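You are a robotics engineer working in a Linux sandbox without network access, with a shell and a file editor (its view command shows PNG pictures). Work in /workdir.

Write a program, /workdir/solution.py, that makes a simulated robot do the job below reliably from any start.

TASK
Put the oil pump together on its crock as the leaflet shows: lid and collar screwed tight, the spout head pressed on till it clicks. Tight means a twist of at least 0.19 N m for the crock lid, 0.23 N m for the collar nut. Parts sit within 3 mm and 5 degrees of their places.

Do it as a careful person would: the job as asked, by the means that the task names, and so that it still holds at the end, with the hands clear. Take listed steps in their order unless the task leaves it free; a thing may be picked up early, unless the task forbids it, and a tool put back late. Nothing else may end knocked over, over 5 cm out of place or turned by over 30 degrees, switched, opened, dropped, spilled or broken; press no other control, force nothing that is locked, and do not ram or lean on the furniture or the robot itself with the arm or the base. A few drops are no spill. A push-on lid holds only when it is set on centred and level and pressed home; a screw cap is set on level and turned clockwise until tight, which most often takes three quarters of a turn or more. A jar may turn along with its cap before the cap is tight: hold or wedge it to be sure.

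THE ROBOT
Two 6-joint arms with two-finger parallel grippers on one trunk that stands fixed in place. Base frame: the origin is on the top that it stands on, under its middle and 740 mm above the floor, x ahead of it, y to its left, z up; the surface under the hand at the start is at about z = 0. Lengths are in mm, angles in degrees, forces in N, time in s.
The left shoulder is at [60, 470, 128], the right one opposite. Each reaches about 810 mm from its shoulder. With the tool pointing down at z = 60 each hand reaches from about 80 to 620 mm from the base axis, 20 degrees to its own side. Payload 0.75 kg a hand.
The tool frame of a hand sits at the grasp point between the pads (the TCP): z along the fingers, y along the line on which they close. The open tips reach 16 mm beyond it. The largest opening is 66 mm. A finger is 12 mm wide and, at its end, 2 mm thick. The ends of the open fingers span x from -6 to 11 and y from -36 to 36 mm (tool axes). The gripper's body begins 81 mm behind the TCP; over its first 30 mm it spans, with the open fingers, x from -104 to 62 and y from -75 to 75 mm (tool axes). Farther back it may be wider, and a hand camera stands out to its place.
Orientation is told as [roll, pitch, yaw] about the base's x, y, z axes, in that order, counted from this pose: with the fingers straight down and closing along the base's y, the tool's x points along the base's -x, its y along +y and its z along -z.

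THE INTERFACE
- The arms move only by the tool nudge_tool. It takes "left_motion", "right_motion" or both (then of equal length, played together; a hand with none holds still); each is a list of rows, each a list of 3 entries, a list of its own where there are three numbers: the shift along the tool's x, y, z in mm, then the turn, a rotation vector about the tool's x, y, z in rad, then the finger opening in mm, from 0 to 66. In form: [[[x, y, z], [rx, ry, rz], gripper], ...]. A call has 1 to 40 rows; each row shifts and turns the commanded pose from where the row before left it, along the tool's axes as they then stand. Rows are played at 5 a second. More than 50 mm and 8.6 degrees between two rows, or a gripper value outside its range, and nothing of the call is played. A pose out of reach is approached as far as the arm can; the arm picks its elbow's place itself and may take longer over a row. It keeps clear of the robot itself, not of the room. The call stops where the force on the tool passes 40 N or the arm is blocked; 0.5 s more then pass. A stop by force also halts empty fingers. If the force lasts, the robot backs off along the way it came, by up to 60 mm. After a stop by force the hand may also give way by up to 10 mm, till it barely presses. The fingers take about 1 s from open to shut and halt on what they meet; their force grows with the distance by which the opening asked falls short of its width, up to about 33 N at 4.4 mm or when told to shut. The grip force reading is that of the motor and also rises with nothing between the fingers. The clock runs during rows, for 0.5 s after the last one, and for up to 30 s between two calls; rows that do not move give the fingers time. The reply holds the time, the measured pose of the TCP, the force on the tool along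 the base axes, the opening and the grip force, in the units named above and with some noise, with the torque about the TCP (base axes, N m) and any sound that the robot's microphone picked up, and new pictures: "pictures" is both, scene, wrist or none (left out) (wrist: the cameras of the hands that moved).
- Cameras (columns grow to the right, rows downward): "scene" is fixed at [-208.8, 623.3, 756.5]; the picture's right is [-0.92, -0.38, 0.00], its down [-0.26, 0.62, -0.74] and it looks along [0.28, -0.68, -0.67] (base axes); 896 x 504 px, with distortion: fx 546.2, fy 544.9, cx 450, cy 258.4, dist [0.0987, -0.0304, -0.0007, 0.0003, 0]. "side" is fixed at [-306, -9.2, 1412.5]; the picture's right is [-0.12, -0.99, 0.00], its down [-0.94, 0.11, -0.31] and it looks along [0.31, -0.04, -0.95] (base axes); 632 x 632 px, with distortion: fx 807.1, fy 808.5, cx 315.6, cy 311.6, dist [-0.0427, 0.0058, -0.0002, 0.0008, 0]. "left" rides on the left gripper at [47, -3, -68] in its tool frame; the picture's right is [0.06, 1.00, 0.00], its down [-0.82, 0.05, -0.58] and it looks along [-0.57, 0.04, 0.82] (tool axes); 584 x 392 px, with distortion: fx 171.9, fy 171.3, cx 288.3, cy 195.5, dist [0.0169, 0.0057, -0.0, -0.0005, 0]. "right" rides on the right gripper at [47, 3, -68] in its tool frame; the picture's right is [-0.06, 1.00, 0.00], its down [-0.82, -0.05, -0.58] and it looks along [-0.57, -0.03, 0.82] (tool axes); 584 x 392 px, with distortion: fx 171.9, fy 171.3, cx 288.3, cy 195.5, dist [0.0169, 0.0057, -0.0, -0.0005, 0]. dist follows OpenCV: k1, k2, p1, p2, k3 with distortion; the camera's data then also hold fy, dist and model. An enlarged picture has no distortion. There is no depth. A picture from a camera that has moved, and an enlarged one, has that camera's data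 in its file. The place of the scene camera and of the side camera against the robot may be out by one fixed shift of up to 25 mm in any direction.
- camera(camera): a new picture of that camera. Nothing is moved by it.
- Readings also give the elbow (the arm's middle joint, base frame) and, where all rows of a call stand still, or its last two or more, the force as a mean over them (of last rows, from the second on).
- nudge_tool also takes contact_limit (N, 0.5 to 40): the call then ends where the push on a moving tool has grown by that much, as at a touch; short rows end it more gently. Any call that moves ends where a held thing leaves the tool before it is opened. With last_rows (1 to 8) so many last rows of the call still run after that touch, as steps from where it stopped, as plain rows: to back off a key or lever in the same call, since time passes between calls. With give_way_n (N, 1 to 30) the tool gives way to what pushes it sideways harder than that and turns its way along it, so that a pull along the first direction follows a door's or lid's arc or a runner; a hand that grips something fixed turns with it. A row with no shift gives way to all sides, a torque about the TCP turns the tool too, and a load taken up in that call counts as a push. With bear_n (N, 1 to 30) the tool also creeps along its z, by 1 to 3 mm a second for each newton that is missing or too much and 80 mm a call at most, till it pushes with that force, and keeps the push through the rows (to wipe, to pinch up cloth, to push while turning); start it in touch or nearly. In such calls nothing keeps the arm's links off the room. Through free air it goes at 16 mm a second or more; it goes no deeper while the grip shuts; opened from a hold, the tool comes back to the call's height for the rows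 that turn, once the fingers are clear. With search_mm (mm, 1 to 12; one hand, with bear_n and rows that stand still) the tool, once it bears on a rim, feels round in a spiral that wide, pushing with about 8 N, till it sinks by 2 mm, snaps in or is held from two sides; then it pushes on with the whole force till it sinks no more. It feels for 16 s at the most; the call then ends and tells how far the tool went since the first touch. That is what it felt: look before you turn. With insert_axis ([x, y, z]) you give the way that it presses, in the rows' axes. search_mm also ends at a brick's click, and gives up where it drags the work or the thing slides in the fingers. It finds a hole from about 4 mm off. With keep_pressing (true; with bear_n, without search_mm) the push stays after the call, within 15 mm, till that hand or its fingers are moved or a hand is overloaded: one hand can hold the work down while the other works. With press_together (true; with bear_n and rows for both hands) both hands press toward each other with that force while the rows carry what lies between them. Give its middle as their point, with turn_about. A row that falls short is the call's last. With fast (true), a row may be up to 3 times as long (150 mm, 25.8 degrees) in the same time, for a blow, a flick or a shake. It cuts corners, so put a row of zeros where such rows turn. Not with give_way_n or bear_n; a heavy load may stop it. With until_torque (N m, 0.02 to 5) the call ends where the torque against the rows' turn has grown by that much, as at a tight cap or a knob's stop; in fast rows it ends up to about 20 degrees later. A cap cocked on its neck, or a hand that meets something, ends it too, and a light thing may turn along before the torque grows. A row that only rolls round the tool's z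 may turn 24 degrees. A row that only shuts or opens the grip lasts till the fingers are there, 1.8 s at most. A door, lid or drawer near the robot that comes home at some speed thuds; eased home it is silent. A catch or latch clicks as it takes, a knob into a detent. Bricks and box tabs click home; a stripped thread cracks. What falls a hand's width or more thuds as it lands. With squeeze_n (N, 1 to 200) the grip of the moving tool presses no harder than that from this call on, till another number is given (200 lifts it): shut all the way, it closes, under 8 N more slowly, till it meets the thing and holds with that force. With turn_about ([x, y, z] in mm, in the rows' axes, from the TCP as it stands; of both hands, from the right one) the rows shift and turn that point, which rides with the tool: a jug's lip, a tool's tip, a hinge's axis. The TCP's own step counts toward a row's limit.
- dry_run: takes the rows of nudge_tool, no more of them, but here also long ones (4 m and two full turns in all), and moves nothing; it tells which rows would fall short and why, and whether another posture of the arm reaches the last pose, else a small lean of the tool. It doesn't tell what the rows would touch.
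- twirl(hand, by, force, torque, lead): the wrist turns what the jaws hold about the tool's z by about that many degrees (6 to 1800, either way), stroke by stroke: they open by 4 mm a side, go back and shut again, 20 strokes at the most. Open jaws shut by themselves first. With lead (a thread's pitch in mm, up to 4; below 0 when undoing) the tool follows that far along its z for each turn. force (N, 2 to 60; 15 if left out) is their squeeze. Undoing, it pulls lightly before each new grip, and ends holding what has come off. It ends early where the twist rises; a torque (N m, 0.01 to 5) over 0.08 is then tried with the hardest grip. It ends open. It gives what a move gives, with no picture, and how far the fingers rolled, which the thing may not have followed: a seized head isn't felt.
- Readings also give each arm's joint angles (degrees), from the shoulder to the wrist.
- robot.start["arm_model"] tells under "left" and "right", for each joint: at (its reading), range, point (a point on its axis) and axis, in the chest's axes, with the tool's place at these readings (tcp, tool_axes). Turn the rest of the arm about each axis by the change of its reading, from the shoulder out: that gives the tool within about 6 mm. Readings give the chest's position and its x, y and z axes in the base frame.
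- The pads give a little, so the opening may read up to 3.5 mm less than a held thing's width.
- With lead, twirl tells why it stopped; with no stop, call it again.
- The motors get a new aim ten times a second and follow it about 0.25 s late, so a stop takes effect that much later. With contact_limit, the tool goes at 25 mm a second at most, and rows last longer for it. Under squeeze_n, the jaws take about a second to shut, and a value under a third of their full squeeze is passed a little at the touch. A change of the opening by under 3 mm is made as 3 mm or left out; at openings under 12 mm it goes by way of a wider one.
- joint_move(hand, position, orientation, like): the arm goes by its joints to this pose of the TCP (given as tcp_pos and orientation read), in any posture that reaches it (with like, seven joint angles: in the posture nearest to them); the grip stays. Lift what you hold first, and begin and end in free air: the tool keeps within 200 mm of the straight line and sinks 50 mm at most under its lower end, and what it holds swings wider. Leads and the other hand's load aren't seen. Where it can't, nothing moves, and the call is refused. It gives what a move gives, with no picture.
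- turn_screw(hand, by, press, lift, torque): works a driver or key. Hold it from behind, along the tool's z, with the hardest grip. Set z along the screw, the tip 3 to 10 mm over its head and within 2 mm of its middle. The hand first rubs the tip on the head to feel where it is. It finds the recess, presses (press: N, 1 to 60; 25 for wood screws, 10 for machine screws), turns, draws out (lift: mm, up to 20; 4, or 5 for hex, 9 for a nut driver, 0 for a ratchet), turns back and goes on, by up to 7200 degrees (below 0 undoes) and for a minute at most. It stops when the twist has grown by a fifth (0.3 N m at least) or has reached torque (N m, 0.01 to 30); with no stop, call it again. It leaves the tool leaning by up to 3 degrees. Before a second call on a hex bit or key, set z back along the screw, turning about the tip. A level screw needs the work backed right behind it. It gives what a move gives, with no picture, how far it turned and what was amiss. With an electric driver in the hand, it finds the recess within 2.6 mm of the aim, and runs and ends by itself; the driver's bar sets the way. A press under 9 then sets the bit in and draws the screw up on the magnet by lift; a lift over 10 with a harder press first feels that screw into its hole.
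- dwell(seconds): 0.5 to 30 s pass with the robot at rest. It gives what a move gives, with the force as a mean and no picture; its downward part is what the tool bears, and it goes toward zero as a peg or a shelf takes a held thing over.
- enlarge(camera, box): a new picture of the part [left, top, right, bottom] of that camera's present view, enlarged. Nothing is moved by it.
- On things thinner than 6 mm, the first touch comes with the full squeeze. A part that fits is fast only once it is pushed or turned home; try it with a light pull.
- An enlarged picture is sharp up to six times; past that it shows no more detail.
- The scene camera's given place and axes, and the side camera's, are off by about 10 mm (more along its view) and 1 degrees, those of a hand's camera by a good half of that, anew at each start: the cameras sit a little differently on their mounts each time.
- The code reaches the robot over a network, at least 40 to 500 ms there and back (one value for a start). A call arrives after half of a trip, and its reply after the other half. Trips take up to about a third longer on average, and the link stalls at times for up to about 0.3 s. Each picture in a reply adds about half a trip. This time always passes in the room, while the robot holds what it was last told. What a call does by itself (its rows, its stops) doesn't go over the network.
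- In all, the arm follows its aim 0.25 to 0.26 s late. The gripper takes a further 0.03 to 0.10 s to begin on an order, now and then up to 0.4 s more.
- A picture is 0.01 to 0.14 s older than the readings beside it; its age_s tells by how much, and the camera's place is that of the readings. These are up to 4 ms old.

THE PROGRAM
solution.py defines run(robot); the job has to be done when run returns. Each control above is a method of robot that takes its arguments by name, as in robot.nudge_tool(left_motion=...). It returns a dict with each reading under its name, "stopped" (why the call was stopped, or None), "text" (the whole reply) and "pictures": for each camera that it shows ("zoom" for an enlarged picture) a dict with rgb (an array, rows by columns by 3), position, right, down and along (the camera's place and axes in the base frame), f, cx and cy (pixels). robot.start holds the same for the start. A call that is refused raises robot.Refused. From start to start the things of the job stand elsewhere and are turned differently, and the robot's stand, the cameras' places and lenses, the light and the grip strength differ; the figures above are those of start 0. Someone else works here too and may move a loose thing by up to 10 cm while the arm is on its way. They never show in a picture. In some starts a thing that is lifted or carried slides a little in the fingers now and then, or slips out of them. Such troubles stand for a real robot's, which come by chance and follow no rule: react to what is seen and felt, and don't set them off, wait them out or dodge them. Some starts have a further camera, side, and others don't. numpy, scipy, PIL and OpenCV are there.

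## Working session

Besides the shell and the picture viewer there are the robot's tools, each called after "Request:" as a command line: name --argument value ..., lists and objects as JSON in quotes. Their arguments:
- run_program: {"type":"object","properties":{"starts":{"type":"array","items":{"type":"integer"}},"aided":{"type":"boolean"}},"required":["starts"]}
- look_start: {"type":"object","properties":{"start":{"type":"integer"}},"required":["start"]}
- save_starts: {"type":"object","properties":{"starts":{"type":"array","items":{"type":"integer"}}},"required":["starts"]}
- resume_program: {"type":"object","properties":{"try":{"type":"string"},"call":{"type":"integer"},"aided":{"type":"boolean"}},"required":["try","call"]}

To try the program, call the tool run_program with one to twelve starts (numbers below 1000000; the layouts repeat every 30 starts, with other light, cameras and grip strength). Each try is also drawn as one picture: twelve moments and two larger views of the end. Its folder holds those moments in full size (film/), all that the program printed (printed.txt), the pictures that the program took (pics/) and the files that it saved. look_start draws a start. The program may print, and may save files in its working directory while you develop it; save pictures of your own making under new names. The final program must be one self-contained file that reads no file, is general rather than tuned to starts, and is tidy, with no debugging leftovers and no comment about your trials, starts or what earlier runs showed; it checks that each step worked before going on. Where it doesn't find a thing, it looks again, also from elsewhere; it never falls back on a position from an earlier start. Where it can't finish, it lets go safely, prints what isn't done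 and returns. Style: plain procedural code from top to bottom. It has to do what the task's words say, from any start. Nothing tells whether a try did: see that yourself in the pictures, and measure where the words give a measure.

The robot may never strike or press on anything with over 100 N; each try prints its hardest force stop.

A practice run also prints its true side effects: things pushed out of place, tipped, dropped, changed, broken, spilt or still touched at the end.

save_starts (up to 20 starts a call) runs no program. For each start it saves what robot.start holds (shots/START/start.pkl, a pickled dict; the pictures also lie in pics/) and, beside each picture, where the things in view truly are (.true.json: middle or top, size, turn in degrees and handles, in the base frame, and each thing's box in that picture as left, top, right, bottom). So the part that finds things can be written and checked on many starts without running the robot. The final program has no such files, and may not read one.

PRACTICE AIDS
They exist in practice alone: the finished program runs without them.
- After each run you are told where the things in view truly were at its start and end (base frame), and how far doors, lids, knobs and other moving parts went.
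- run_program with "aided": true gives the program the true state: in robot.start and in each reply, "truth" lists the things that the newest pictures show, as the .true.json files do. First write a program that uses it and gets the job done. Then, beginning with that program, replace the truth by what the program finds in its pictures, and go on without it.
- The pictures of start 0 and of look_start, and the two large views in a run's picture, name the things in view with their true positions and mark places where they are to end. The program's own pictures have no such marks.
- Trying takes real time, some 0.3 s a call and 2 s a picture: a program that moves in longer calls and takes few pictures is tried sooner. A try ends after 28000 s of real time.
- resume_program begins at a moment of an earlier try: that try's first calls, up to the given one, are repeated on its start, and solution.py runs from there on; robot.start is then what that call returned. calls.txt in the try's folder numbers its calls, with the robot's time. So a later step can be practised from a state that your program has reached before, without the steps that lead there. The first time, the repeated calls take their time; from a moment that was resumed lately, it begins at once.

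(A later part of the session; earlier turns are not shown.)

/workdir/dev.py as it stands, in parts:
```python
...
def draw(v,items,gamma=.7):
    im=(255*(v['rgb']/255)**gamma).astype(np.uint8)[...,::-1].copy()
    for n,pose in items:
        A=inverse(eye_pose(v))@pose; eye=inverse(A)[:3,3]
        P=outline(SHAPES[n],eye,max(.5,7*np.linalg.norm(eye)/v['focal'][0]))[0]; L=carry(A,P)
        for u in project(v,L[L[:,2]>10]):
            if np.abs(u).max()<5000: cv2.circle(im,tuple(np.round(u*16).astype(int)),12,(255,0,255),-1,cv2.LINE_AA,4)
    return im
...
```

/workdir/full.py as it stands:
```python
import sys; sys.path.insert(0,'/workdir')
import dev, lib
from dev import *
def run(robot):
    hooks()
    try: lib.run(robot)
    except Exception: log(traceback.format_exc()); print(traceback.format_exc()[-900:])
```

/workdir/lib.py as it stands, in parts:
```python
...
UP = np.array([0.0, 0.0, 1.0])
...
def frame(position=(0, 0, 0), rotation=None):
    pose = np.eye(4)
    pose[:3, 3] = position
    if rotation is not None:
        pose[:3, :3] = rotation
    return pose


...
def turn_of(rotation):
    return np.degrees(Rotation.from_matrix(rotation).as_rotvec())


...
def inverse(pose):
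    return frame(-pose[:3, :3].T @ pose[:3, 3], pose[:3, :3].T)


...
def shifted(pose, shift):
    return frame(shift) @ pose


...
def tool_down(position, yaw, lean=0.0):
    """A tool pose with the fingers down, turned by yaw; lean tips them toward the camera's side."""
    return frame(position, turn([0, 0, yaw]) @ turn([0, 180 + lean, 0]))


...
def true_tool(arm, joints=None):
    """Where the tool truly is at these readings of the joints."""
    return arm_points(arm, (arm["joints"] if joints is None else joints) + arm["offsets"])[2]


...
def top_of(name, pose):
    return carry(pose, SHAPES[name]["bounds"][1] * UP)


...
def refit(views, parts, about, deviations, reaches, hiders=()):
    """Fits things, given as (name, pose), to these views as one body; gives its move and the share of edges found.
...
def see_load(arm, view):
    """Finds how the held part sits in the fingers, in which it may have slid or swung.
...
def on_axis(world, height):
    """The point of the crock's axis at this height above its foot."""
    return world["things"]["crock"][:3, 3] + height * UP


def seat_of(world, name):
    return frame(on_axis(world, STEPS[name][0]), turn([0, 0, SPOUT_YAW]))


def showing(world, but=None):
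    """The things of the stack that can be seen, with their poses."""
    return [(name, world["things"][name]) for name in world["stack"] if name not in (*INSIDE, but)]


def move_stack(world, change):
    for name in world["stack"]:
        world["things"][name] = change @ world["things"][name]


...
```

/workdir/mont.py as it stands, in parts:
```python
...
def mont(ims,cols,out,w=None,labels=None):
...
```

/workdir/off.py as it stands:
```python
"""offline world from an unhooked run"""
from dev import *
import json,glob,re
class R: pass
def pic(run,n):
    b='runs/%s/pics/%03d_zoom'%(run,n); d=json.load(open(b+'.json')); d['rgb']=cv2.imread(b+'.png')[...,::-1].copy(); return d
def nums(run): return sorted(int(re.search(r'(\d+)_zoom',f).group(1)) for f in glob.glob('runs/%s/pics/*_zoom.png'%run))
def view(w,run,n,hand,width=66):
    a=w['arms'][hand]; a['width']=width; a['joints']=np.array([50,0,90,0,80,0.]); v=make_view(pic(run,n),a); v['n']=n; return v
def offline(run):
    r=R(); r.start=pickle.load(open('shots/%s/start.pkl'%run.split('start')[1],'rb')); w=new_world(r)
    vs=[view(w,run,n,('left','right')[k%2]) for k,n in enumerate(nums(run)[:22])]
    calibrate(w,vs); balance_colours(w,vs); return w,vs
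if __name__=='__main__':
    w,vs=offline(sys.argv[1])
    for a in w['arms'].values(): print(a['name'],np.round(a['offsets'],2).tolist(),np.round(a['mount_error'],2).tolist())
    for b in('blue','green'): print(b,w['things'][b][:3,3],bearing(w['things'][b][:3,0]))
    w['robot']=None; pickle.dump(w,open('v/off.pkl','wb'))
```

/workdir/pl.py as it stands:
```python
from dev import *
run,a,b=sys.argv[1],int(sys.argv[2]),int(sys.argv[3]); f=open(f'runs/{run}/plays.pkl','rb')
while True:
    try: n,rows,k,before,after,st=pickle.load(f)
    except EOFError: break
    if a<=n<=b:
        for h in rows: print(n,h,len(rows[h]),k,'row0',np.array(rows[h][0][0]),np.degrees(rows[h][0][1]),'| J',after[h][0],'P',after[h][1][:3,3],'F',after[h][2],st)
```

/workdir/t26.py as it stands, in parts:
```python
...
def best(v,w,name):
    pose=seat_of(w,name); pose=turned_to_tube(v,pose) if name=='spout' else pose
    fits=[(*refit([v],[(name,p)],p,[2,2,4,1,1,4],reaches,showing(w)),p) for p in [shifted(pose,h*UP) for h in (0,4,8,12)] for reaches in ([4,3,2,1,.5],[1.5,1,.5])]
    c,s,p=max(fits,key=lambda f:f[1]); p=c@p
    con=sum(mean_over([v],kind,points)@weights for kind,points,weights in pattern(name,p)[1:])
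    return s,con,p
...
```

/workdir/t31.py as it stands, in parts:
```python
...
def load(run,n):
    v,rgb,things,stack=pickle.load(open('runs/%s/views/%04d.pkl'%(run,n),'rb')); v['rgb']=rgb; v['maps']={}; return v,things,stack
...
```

```bash
cd /workdir && cat > t40.py <<'EOF'
from off import *
run='041_start185'; w=pickle.load(open('v/off.pkl','rb')); ims=[]
def stack(names):
    w['things']['crock']=frame([145,-22,0]); w['stack']=['crock']+names
    for n in names: w['things'][n]=seat_of(w,n)
for n,hand,names,width in [(44,'left',[],66),(148,'left',['lid'],66),(206,'left',['lid'],66),(209,'right',['lid'],66),(453,'right',['lid','barrel','rod'],66),(456,'left',['lid','barrel','rod'],66),(482,'left',['lid','barrel','rod'],48),(527,'left',['lid','barrel','rod'],48),(714,'left',['lid','barrel','rod'],48),(807,'left',['lid','barrel','rod'],48),(850,'left',['lid','barrel','rod','collar'],66),(920,'left',['lid','barrel','rod','collar'],66),(946,'left',['lid','barrel','rod','collar'],42),(972,'left',['lid','barrel','rod','collar'],66)]:
    stack(names); v=view(w,run,n,hand,width); best=None
    for dz in (0,-5,5,-10,10):
        P=[(k,shifted(p,dz*UP)) for k,p in showing(w)]
        c,s=refit([v],P,P[0][1],[.01]*3+[12,12,4],[12,10,8,6,4,2,1])
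        if best is None or s>best[0]: best=(s,c,P)
    s,c,P=best; print(n,hand,'%.2f'%s,(c@P[0][1])[:3,3],'J',v['joints'],'tcp',true_tool(v['arm'],v['joints'])[:3,3])
    im=draw(v,[(k,c@p) for k,p in P],1); cv2.putText(im,str(n),(4,16),0,.5,(0,0,255),1); ims.append(im)
mont(ims[-9:],3,'v/a.png',584)
EOF
python t40.py
```

```text
44 left 0.74 [146.  -22.3   1.1] J [81.3 25.9 57.3 -2.1 99.2 -0.6] tcp [140.3  -1.3 213.8]
148 left 0.77 [145.5 -22.1   9.9] J [81.2 27.  55.7 -2.1 99.4 -0.7] tcp [142.2  -6.3 212.2]
206 left 0.81 [148.  -23.4   1.8] J [81.1 27.5 55.8 -2.3 99.  -1.2] tcp [144.1  -7.7 207.3]
209 right 0.74 [147.2 -22.8   2.2] J [80.  15.5 72.8 -1.2 92.5  3.3] tcp [144.3 -43.7 212.4]
453 right 0.72 [147.2 -22.6   1.9] J [ 80.   17.8  61.9  -1.1 101.5   2.9] tcp [144.4 -38.8 251.2]
456 left 0.82 [147.7 -23.1   1.9] J [ 81.2  30.1  42.   -2.  110.2  -0.7] tcp [142.5  -5.7 255.4]
482 left 0.70 [149.5 -19.4   1.6] J [ 76.6  32.9  40.9  -2.3 108.8  94.4] tcp [183.9  -9.6 237.5]
527 left 0.69 [149.3 -19.4   1.9] J [ 75.9  31.3  43.4  -1.9 107.4  93.8] tcp [187.9  -5.2 238.7]
714 left 0.71 [149.3 -19.8   0.6] J [ 76.6  30.5  45.3  -2.  106.5 104.4] tcp [181.8  -4.3 235.3]
807 left 0.80 [145.3 -21.4   1.9] J [ 84.6  34.1  38.8   1.6 108.8 -85.9] tcp [104.3 -29.7 237.6]
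850 left 0.75 [147.9 -23.1   2. ] J [ 81.   31.4  40.2  -1.7 111.1  -0.8] tcp [143.1  -8.  253.4]
920 left 0.83 [148.2 -24.3   1.6] J [ 81.   31.5  41.4  -1.9 109.5  -1.2] tcp [145.  -11.4 246.8]
946 left 0.82 [149.9 -20.5   1.6] J [ 76.9  33.1  40.4  -2.  109.7 103.9] tcp [180.5  -8.4 237.7]
972 left 0.83 [148.1 -24.1   1.3] J [ 81.4  29.6  42.7  -1.8 109.   -0.6] tcp [140.1  -7.7 256.3]
```

View /workdir/v/a.png

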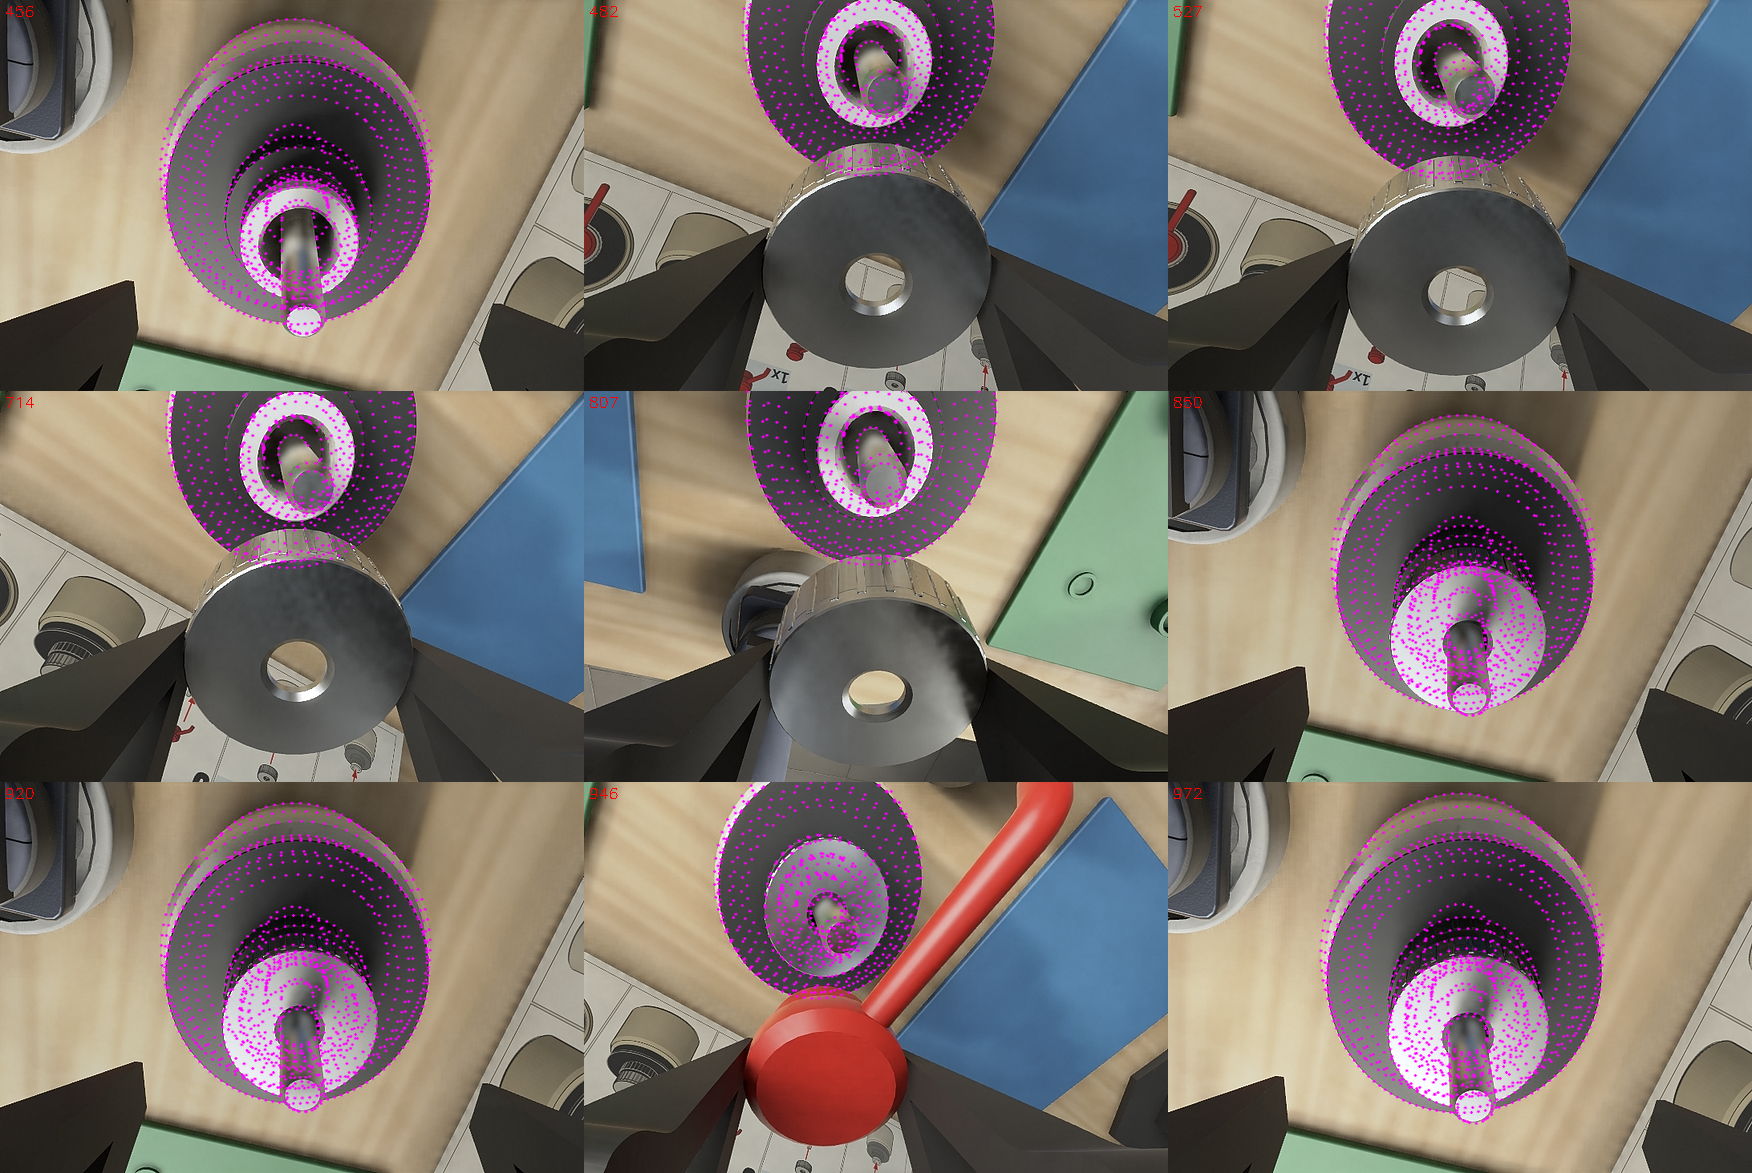

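```bash
cd /workdir && cp full.py solution.py
```

```text
(no output)
```

Request:
run_program --starts '[185,180,215,245]' --aided true

```text
start 185: the program ran to its end; ended at 573 s after 344 calls; force stops 0; side effects: none; picture: runs/043_start185/film.png
truly, at the start (base frame, mm): pump barrel middle [27.0, -328.0, 68.0], turned 167.0 degrees; valve ball middle [15.0, -154.0, 9.0], turned 102.0 degrees; pump spring middle [237.0, -151.0, 26.0], turned 72.0 degrees; piston rod middle [79.0, -298.0, 56.0], turned -92.0 degrees; crock lid middle [177.0, 220.0, 31.0], turned -90.0 degrees; collar nut middle [218.0, 107.0, 17.0], turned 53.0 degrees; spout head middle [5.0, 273.0, 25.0], turned -113.0 degrees; oil pump leaflet middle [378.0, 11.0, 133.0], turned -90.0 degrees; stoneware crock middle [137.0, -20.0, 54.0], turned -90.0 degrees; blue drying board middle [117.0, 220.0, 4.0], turned -90.0 degrees; green drying board middle [130.0, -260.0, 15.0], turned -92.0 degrees
truly, at the end (base frame, mm): pump barrel middle [27.0, -328.0, 68.0], turned 167.0 degrees; valve ball middle [15.0, -154.0, 9.0], turned 102.0 degrees; pump spring middle [217.0, -186.0, 20.0], turned -161.0 degrees; piston rod middle [79.0, -298.0, 56.0], turned -92.0 degrees; crock lid middle [263.0, -82.0, 30.0], turned -152.0 degrees; collar nut middle [218.0, 107.0, 17.0], turned 53.0 degrees; spout head middle [5.0, 273.0, 25.0], turned -113.0 degrees; green drying board middle [130.0, -260.0, 15.0], turned -92.0 degrees; blue drying board middle [117.0, 220.0, 4.0], turned -90.0 degrees; napkin middle [312.0, -571.0, 16.0], its own corners [[353.0, -603.0, 1.0], [301.0, -662.0, 16.0], [208.0, -541.0, 1.0], [410.0, -445.0, 1.0]], 34% lying open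; stoneware crock middle [137.0, -20.0, 54.0], turned -90.0 degrees; oil pump leaflet middle [379.0, 11.0, 133.0], turned -90.0 degrees
Mishap: the lid slipped out of the fingers.
Mishap: the lid is nowhere to be seen.
Mishap: the lid is nowhere to be seen.
Mishap: the lid is nowhere to be seen.
Mishap: the lid is nowhere to be seen.
Mishap: the lid is nowhere to be seen.
Not done: lid, barrel, ball, spring, rod, collar, spout.

start 180: the program ran to its end; ended at 942 s after 571 calls; force stops 0; side effects: none; picture: runs/043_start180/film.png
truly, at the start (base frame, mm): pump barrel middle [71.0, -350.0, 60.0], turned -38.0 degrees; valve ball middle [156.0, -165.0, 17.0], turned 26.0 degrees; pump spring middle [267.0, -188.0, 34.0], turned -82.0 degrees; piston rod middle [119.0, -278.0, 56.0], turned -95.0 degrees; crock lid middle [252.0, 157.0, 31.0], turned 111.0 degrees; collar nut middle [23.0, 155.0, 16.0], turned 78.0 degrees; spout head middle [50.0, 314.0, 25.0], turned -177.0 degrees; oil pump leaflet middle [434.0, -51.0, 133.0], turned -92.0 degrees; napkin middle [362.0, -571.0, 16.0], its own corners [[402.0, -603.0, 1.0], [350.0, -662.0, 16.0], [258.0, -541.0, 1.0], [460.0, -445.0, 1.0]], 34% lying open; stoneware crock middle [187.0, -20.0, 54.0], turned -90.0 degrees; blue drying board middle [167.0, 220.0, 4.0], turned -90.0 degrees; green drying board middle [171.0, -241.0, 15.0], turned -93.0 degrees
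truly, at the end (base frame, mm): pump barrel middle [187.0, -19.0, 88.0], turned -147.0 degrees; valve ball middle [187.0, -19.0, 40.0], turned 77.0 degrees; pump spring middle [187.0, -18.0, 78.0], turned -86.0 degrees; piston rod middle [187.0, -19.0, 152.0], turned -154.0 degrees; crock lid middle [187.0, -19.0, 117.0], turned 11.0 degrees; collar nut middle [187.0, -19.0, 142.0], turned 72.0 degrees; spout head middle [157.0, -18.0, 202.0], turned -91.0 degrees; green drying board middle [170.0, -238.0, 15.0], turned -92.0 degrees; blue drying board middle [167.0, 220.0, 4.0], turned -90.0 degrees; stoneware crock middle [187.0, -19.0, 54.0], turned -91.0 degrees; napkin middle [362.0, -571.0, 16.0], its own corners [[402.0, -603.0, 1.0], [350.0, -662.0, 16.0], [258.0, -541.0, 1.0], [460.0, -445.0, 1.0]], 34% lying open; oil pump leaflet middle [434.0, -51.0, 133.0], turned -92.0 degrees
The pump is put together.

start 215: the program ran to its end; ended at 993 s after 576 calls; force stops 0; side effects: none; picture: runs/043_start215/film.png
truly, at the start (base frame, mm): pump barrel middle [27.0, -328.0, 68.0], turned 167.0 degrees; valve ball middle [15.0, -154.0, 9.0], turned 102.0 degrees; pump spring middle [237.0, -151.0, 26.0], turned 72.0 degrees; piston rod middle [79.0, -298.0, 56.0], turned -92.0 degrees; crock lid middle [177.0, 220.0, 31.0], turned -90.0 degrees; collar nut middle [218.0, 107.0, 17.0], turned 53.0 degrees; spout head middle [6.0, 273.0, 25.0], turned -113.0 degrees; oil pump leaflet middle [378.0, 11.0, 133.0], turned -90.0 degrees; blue drying board middle [117.0, 220.0, 4.0], turned -90.0 degrees; stoneware crock middle [137.0, -20.0, 54.0], turned -90.0 degrees; green drying board middle [130.0, -260.0, 15.0], turned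 -92.0 degrees
truly, at the end (base frame, mm): pump barrel middle [137.0, -21.0, 88.0], turned -142.0 degrees; valve ball middle [137.0, -21.0, 40.0], turned 63.0 degrees; pump spring middle [138.0, -21.0, 78.0], turned 67.0 degrees; piston rod middle [138.0, -21.0, 152.0], turned -100.0 degrees; crock lid middle [138.0, -21.0, 117.0], turned -50.0 degrees; collar nut middle [138.0, -21.0, 142.0], turned 178.0 degrees; spout head middle [108.0, -20.0, 202.0], turned -91.0 degrees; green drying board middle [130.0, -260.0, 15.0], turned -92.0 degrees; blue drying board middle [117.0, 220.0, 4.0], turned -90.0 degrees; napkin middle [312.0, -571.0, 16.0], its own corners [[352.0, -603.0, 1.0], [300.0, -662.0, 16.0], [208.0, -541.0, 1.0], [410.0, -445.0, 1.0]], 34% lying open; stoneware crock middle [138.0, -21.0, 54.0], turned -91.0 degrees; oil pump leaflet middle [378.0, 11.0, 133.0], turned -90.0 degrees
The pump is put together.

start 245: the program ran to its end; ended at 835 s after 564 calls; force stops 0; side effects: none; picture: runs/043_start245/film.png
truly, at the start (base frame, mm): pump barrel middle [27.0, -328.0, 68.0], turned 167.0 degrees; valve ball middle [15.0, -154.0, 9.0], turned 102.0 degrees; pump spring middle [237.0, -151.0, 26.0], turned 72.0 degrees; piston rod middle [79.0, -298.0, 56.0], turned -92.0 degrees; crock lid middle [177.0, 220.0, 31.0], turned -90.0 degrees; collar nut middle [218.0, 107.0, 17.0], turned 53.0 degrees; spout head middle [6.0, 273.0, 25.0], turned -113.0 degrees; oil pump leaflet middle [378.0, 11.0, 133.0], turned -90.0 degrees; stoneware crock middle [137.0, -20.0, 54.0], turned -90.0 degrees; green drying board middle [130.0, -260.0, 15.0], turned -92.0 degrees; blue drying board middle [117.0,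 220.0, 4.0], turned -90.0 degrees
truly, at the end (base frame, mm): pump barrel middle [139.0, -21.0, 88.0], turned -135.0 degrees; valve ball middle [139.0, -21.0, 40.0], turned 76.0 degrees; pump spring middle [140.0, -22.0, 78.0], turned 78.0 degrees; piston rod middle [139.0, -22.0, 152.0], turned -97.0 degrees; crock lid middle [139.0, -22.0, 117.0], turned -61.0 degrees; collar nut middle [139.0, -22.0, 142.0], turned -165.0 degrees; spout head middle [109.0, -21.0, 201.0], turned -91.0 degrees; green drying board middle [130.0, -260.0, 15.0], turned -92.0 degrees; blue drying board middle [117.0, 220.0, 4.0], turned -90.0 degrees; napkin middle [312.0, -571.0, 16.0], its own corners [[352.0, -603.0, 1.0], [300.0, -662.0, 16.0], [208.0, -541.0, 1.0], [410.0, -445.0, 1.0]], 34% lying open; stoneware crock middle [139.0, -22.0, 54.0], turned -93.0 degrees; oil pump leaflet middle [378.0, 11.0, 133.0], turned -90.0 degrees
The pump is put together.
```

```bash
cd /workdir; grep -n "plan\|EXC\|!!\|truth\|grip\|glide" runs/043_start185/trace.txt | cut -c1-240 | head -40; python pl.py 043_start185 55 75 | cut -c1-220; ls runs/043_start185/views | head -60 | tr '\n' ' '
```

```text
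10:[40] plan lid left price 11.7 straight depth 11 lean 0 tilt 0 28.5 66 [ 64.1  -3.1 130.4  -1.5  54.1   0.8] 1.9s
17:[50]   glide True 88->56 now 56.2 lag [ 0.5  0.2 -0.2 -0.2  0.3 -0.2] lat 0.8 Fz [4, 5, 5, 5, 5, 4]
18:[53]   glide True 56->48 now 49.1 lag [-0.4  0.4  0.6] lat 1.1 Fz [4, 5, 5]
20:[54]   grip 0 -> 53.0 33.0
21:[58]   glide True 48->72 now 73.2 lag [ 2.4 -0.3  1.1 -0.9] lat 2.1 Fz [-8, -7, -7, -7]
22:[59]    !! stopped in row 19 (left hand): the held thing left the tool; the commanded pose is now the measured one stopped in row 19 (left hand): the held thing left the tool; the commanded pose is now the measured one
23:[59]   EXC Mishap('the lid slipped out of the fingers')
24:[59]   truth lid [263.0, -82.0, 30.0] yaw -152.0 tilt 138 [-30.0, 90.0] {}
25:[59]   truth crock [137.0, -20.0, 54.0] yaw -90.0 tilt 0 [0.0, 108.0] {}
26:[60]   grip 16.0 -> 16.0 0.1
72:[116]   EXC Mishap('the lid is nowhere to be seen')
73:[116]   truth lid [263.0, -82.0, 30.0] yaw -152.0 tilt 138 [-30.0, 90.0] {}
74:[116]   truth crock [137.0, -20.0, 54.0] yaw -90.0 tilt 0 [0.0, 108.0] {}
75:[117]   grip 66 -> 66.0 0.1
116:[173]   EXC Mishap('the lid is nowhere to be seen')
117:[173]   truth lid [263.0, -82.0, 30.0] yaw -152.0 tilt 138 [-30.0, 90.0] {}
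118:[173]   truth crock [137.0, -20.0, 54.0] yaw -90.0 tilt 0 [0.0, 108.0] {}
119:[174]   grip 66 -> 66.0 0.1
160:[230]   EXC Mishap('the lid is nowhere to be seen')
161:[230]   truth lid [263.0, -82.0, 30.0] yaw -152.0 tilt 138 [-30.0, 90.0] {}
162:[230]   truth crock [137.0, -20.0, 54.0] yaw -90.0 tilt 0 [0.0, 108.0] {}
163:[231]   grip 66 -> 66.0 0.0
199:[286]   EXC Mishap('the lid is nowhere to be seen')
200:[286]   truth lid [263.0, -82.0, 30.0] yaw -152.0 tilt 138 [-30.0, 90.0] {}
201:[286]   truth crock [137.0, -20.0, 54.0] yaw -90.0 tilt 0 [0.0, 108.0] {}
202:[287]   grip 66 -> 66.0 0.1
243:[343]   EXC Mishap('the lid is nowhere to be seen')
244:[343]   truth lid [263.0, -82.0, 30.0] yaw -152.0 tilt 138 [-30.0, 90.0] {}
245:[343]   truth crock [137.0, -20.0, 54.0] yaw -90.0 tilt 0 [0.0, 108.0] {}
55 left 2 {} row0 [ -2.1   0.5 -11.6] [-0.  -1.1 -0.1] | J [ 64.6  -4.  130.5  -2.2  55.3   1.6] P [182.9 225.6  53.2] F [-0.6 -0.8 -8.6] None
56 left 2 {} row0 [-1.7  1.1 -8.5] [-0.2 -0.3 -0.1] | J [ 64.6  -4.7 129.4  -2.3  57.1   1.5] P [184.2 223.8  61.9] F [-0.2 -0.9 -7.3] None
57 left 2 {} row0 [ 0.4  0.4 -5.7] [-0.1 -0.2 -0.1] | J [ 64.7  -5.3 128.9  -2.3  58.    1.6] P [184.2 223.6  66.6] F [ 1.1 -0.7 -7.6] None
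58 left 2 {} row0 [ 0.7  0.9 -7.1] [ 0.  -0.1 -0.2] | J [ 64.6  -6.7 128.6  -2.7  59.2   2. ] P [185.3 225.1  74.6] F [-0.5  0.8 -7.7] None
60 left 3 {'squeeze_n': 200} row0 [0. 0. 0.] [0. 0. 0.] | J [ 74.9  41.1  36.1  -2.  104.1  51.5] P [204.9 -40.2 182.1] F [ 0.7  2.8 -1.6] None
61 left 10 {} row0 [  0.    0.5 -11.6] [ 0.   0.  -0.1] | J [ 74.7  21.8  48.4  -2.  111.8  -2.2] P [182.7  45.2 286.4] F [  6.4 -19.9  10.4] None
63 left 12 {} row0 [-0.  0.  0.] [-0. -0.  0.] | J [ 74.8  32.4  31.4  -2.  117.   67.5] P [191.1  10.8 282.3] F [ -4.1  19.9 -11.6] None
65 left 21 {} row0 [-0. -0.  0.] [ 0. -0.  0.] | J [ 75.   34.   30.9  -2.1 117.1 -71.8] P [191.2   6.2 271.6] F [ 0.5 -1.1  0.1] None
67 left 13 {} row0 [-0.  0.  0.] [-0. -0.  0.] | J [ 71.1  40.8  30.3  -1.8 110.6  -2.7] P [234.1 -19.2 214. ] F [-6.7 17.9 -6.1] None
69 left 4 {} row0 [-0.  0.  0.] [-0. -0.  0.] | J [ 69.5  40.9  31.1  -2.  109.5  -1.9] P [249.1 -16.2 209.3] F [ 2.2 -4.6  3.9] None
72 left 13 {} row0 [-0. -0.  0.] [-0. -0.  0.] | J [ 43.7 -26.1 107.5  -1.5  99.5  -4.3] P [218.9 325.1 269. ] F [ 5.5 -5.8  4.9] None
73 left 6 {} row0 [-19.4  -8.5  -4.3] [-0.1  0.1 -7.5] | J [ 53.9  -3.3  82.1  -1.9 103.4  50.9] P [258.8 208.1 289.6] F [-4.8  7.5 -7.8] None
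73 right 6 {} row0 [-18.3  10.1  -3.5] [ 0.1 -0.   7.4] | J [ 54.4  -3.8  83.3  -0.8 100.9  56.2] P [ 256.2 -200.6  286.4] F [-5.1 -7.9 -8. ] None
74 left 8 {} row0 [-0.2 -3.9 -2.1] [ 0.1 -0.1  7.5] | J [ 56.4   0.9  74.8  -2.3 105.8   9. ] P [259.8 182.6 301.1] F [-4.9  8.9 -9.5] None
74 right 8 {} row0 [-0.2  3.7 -2. ] [-0.  -0.  -7.4] | J [ 56.    1.1  75.   -0.8 104.4  13.7] P [ 260.7 -177.4  298.9] F [-4.5 -9.3 -8.7] None
0003.pkl 0004.pkl 0006.pkl 0007.pkl 0009.pkl 0010.pkl 0012.pkl 0013.pkl 0015.pkl 0016.pkl 0018.pkl 0019.pkl 0021.pkl 0022.pkl 0024.pkl 0025.pkl 0027.pkl 0028.pkl 0030.pkl 0031.pkl 0033.pkl 0034.pkl 0037.pkl 0039.pkl 0042.pkl 0062.pkl 0064.pkl 0066.pkl 0068.pkl 0070.pkl 0071.pkl 0075.pkl 0076.pkl 0078.pkl 0079.pkl 0081.pkl 0082.pkl 0084.pkl 0085.pkl 0087.pkl 0088.pkl 0090.pkl 0091.pkl 0093.pkl 0094.pkl 0096.pkl 0097.pkl 0099.pkl 0100.pkl 0102.pkl 0103.pkl 0105.pkl 0106.pkl 0109.pkl 0110.pkl 0112.pkl 0114.pkl 0116.pkl 0120.pkl 0122.pkl 
```

View /workdir/runs/043_start185/film.png

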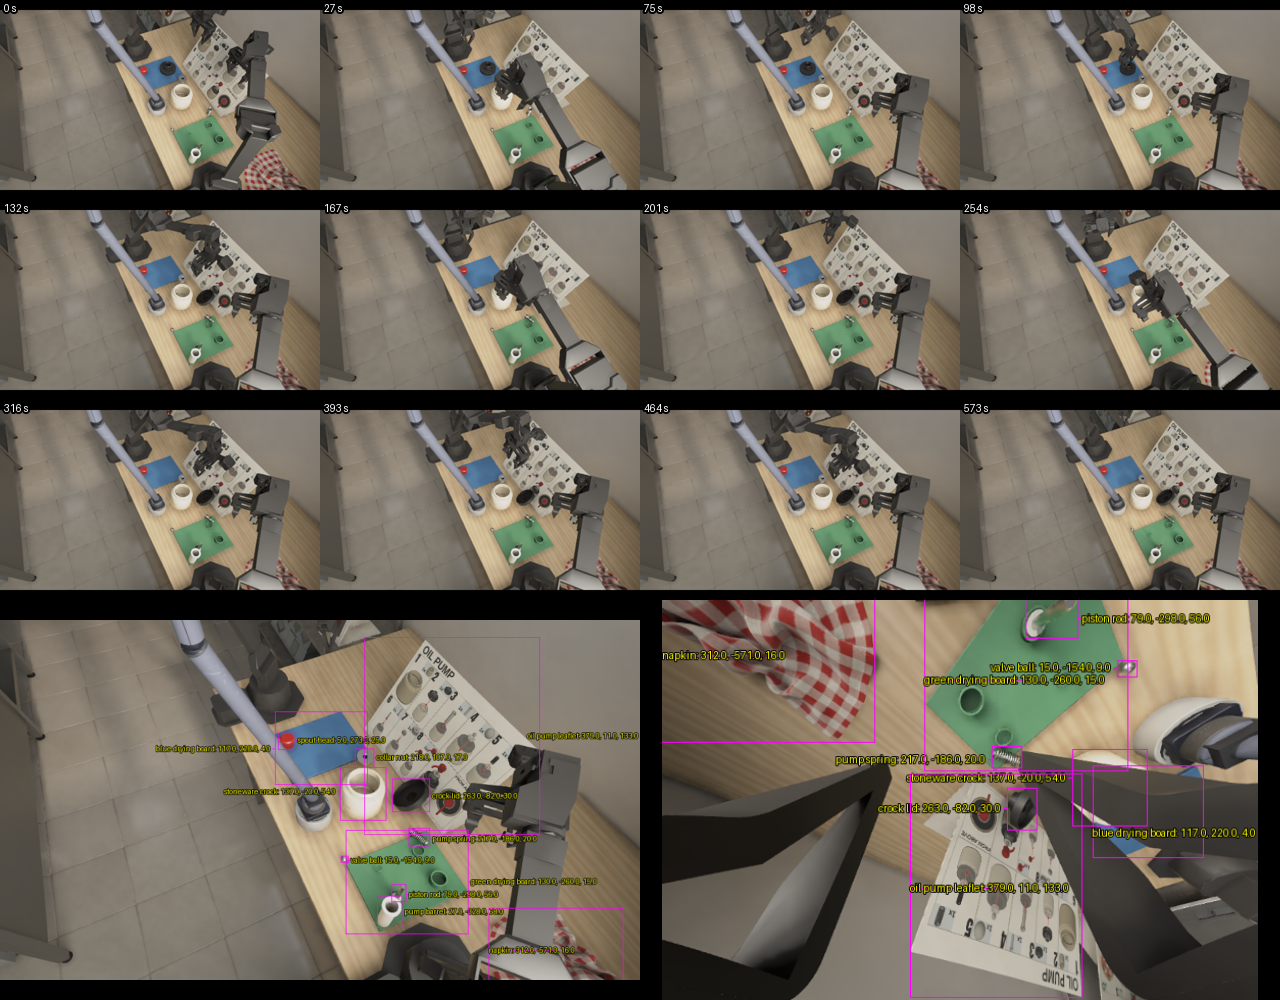

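```bash
cd /workdir && cat > t41.py <<'EOF'
from off import *
run='041_start185'; w=pickle.load(open('v/off.pkl','rb')); ims=[]
def stack(names):
    w['things']['crock']=frame([148,-22,1.7]); w['stack']=['crock']+names
    for n in names: w['things'][n]=seat_of(w,n)
print([n for n in nums(run) if 450<n<860])
for n,hand,width in [(453,'right',66),(456,'left',66),(482,'left',48),(527,'left',48),(573,'left',48),(601,'left',48),(630,'left',48),(657,'left',48),(667,'left',48),(714,'left',48),(761,'left',48),(807,'left',48)]:
    stack(['lid','barrel','rod']); v=view(w,run,n,hand,width); a=v['arm']; T=true_tool(a,v['joints']); hid=[]
    if width<60:
        a['joints']=v['joints']; a['load']={'name':'collar','held':inverse(tool_down(21*UP,0)@frame([-1,0,0])),'height':13}; see_load(a,v); C=T@a['load']['held']; hid=[('collar',C)]
    P=showing(w); c,s=refit([v],P,P[0][1],[.01]*3+[8,8,2],[8,6,4,2,1],hid); move_stack(w,c); P=showing(w)
    out='%d %.2f crock %s'%(n,s,P[0][1][:3,3])
    ab=frame(on_axis(w,120)); c2,s2=refit([v],P[:3],ab,[3,3,.01,2,2,2],[2,1,.7],hid+P[3:]); out+=' | tilt %s %.2f'%(np.round(turn_of(c2[:3,:3]),2).tolist()[:2],s2)
    for k,dev in (('lid',[.01]*3+[1,1,.5]),('barrel',[.01]*3+[1,1,.5]),('rod',[1.5,1.5,.01,.5,.5,1])):
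        c3,s3=refit([v],[(k,w['things'][k])],w['things'][k],dev,[3,2,1,.5],hid+showing(w,k)); out+=' | %s %s %.2f'%(k,top_of(k,c3@w['things'][k])-top_of(k,w['things'][k]),s3)
    if hid: out+=' | held %s z %s'%(a['load']['held'][:3,3],np.round(np.degrees(C[:2,2]),1))
    print(out)
    im=draw(v,P+hid,1); cv2.putText(im,str(n),(4,16),0,.5,(0,0,255),1); ims.append(im)
mont(ims[2:11],3,'v/a.png',584)
EOF
python t41.py
```

```text
[453, 456, 458, 461, 482, 486, 527, 533, 573, 578, 601, 606, 630, 657, 667, 676, 688, 689, 692, 714, 721, 761, 767, 807, 814, 850]
453 0.72 crock [147.2 -22.6   1.9] | tilt [0.25, 0.08] 0.66 | lid [0.  0.1 0.2] 0.66 | barrel [-0.2 -1.3  1. ] 0.67 | rod [-0.4 -2.1  2. ] 0.64
456 0.82 crock [147.7 -23.1   1.9] | tilt [0.25, -0.05] 0.78 | lid [ 0.1 -0.1 -0.5] 0.70 | barrel [-0.1 -0.3 -0.4] 0.76 | rod [-0.  -0.7  0.2] 0.74
482 0.70 crock [149.5 -19.5   1. ] | tilt [1.12, -0.63] 0.77 | lid [0.1 0.3 1.1] 0.66 | barrel [-0.2 -0.5  0.3] 0.77 | rod [-0.5 -0.9  0.2] 0.66 | held [ 4.   0.3 21.8] z [-0.  -1.3]
527 0.71 crock [149.3 -19.5   1.8] | tilt [1.15, -0.45] 0.78 | lid [-0.1  0.3  0.4] 0.64 | barrel [-0.1 -0.5 -0.3] 0.75 | rod [0.3 3.2 0.3] 0.75 | held [ 4.4  0.2 21.7] z [1.5 0.5]
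573 0.74 crock [145.4 -21.6   0.9] | tilt [1.24, 0.12] 0.78 | lid [0.2 0.9 1.5] 0.68 | barrel [ 0.  -0.2  0.7] 0.75 | rod [ 0.1 -0.6  1. ] 0.74 | held [ 4.8  0.1 21.4] z [-2.  -1.9]
601 0.71 crock [145.4 -21.5   1.4] | tilt [1.32, 0.02] 0.81 | lid [0.1 1.  1. ] 0.73 | barrel [-0.  -0.2  0.3] 0.70 | rod [ 0.2 -0.5  1.3] 0.69 | held [ 6.2  0.1 21. ] z [-7.8 -1.7]
630 0.83 crock [147.9 -24.    1.4] | tilt [0.86, -0.09] 0.80 | lid [-0.1  0.8  1.1] 0.76 | barrel [ 0.  -0.1  0.4] 0.70 | rod [ 0.1 -0.1  0.6] 0.72 | held [ 9.6  0.2 18.2] z [ -2.8 -15.9]
657 0.00 crock [148.  -22.    1.7] | tilt [0.0, 0.0] 0.00 | lid [-0.  0.  0.] 0.00 | barrel [-0.  0.  0.] 0.00 | rod [-0.  0.  0.] 0.00 | held [ 9.1  0.3 18.8] z [  0.1 -11.3]
667 0.00 crock [148.  -22.    1.7] | tilt [0.0, 0.0] 0.00 | lid [-0.  0.  0.] 0.00 | barrel [-0.  0.  0.] 0.00 | rod [-0.  0.  0.] 0.00 | held [ 9.1  0.2 18.8] z [ -0.6 -10.9]
714 0.73 crock [149.3 -19.7   0.9] | tilt [1.29, -0.61] 0.79 | lid [0.1 0.3 1.1] 0.68 | barrel [-0.1 -0.4  0.5] 0.79 | rod [-0.3 -0.3  0.6] 0.74 | held [ 5.5  0.3 21.3] z [ 0.5 -0.8]
761 0.76 crock [149.5 -19.8   1.1] | tilt [1.11, -0.29] 0.78 | lid [-0.   0.3  1. ] 0.65 | barrel [-0.1 -0.4  0.3] 0.75 | rod [-0.2 -0.1  0.4] 0.78 | held [ 6.2  0.1 21. ] z [3.2 1.1]
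807 0.80 crock [145.3 -21.3   1.9] | tilt [0.28, -0.11] 0.80 | lid [0.3 0.2 0.2] 0.74 | barrel [ 0.  -0.1 -0.3] 0.74 | rod [-0.  -0.4  0.1] 0.71 | held [ 6.7 -0.1 20.5] z [-3.3 -2.4]
```

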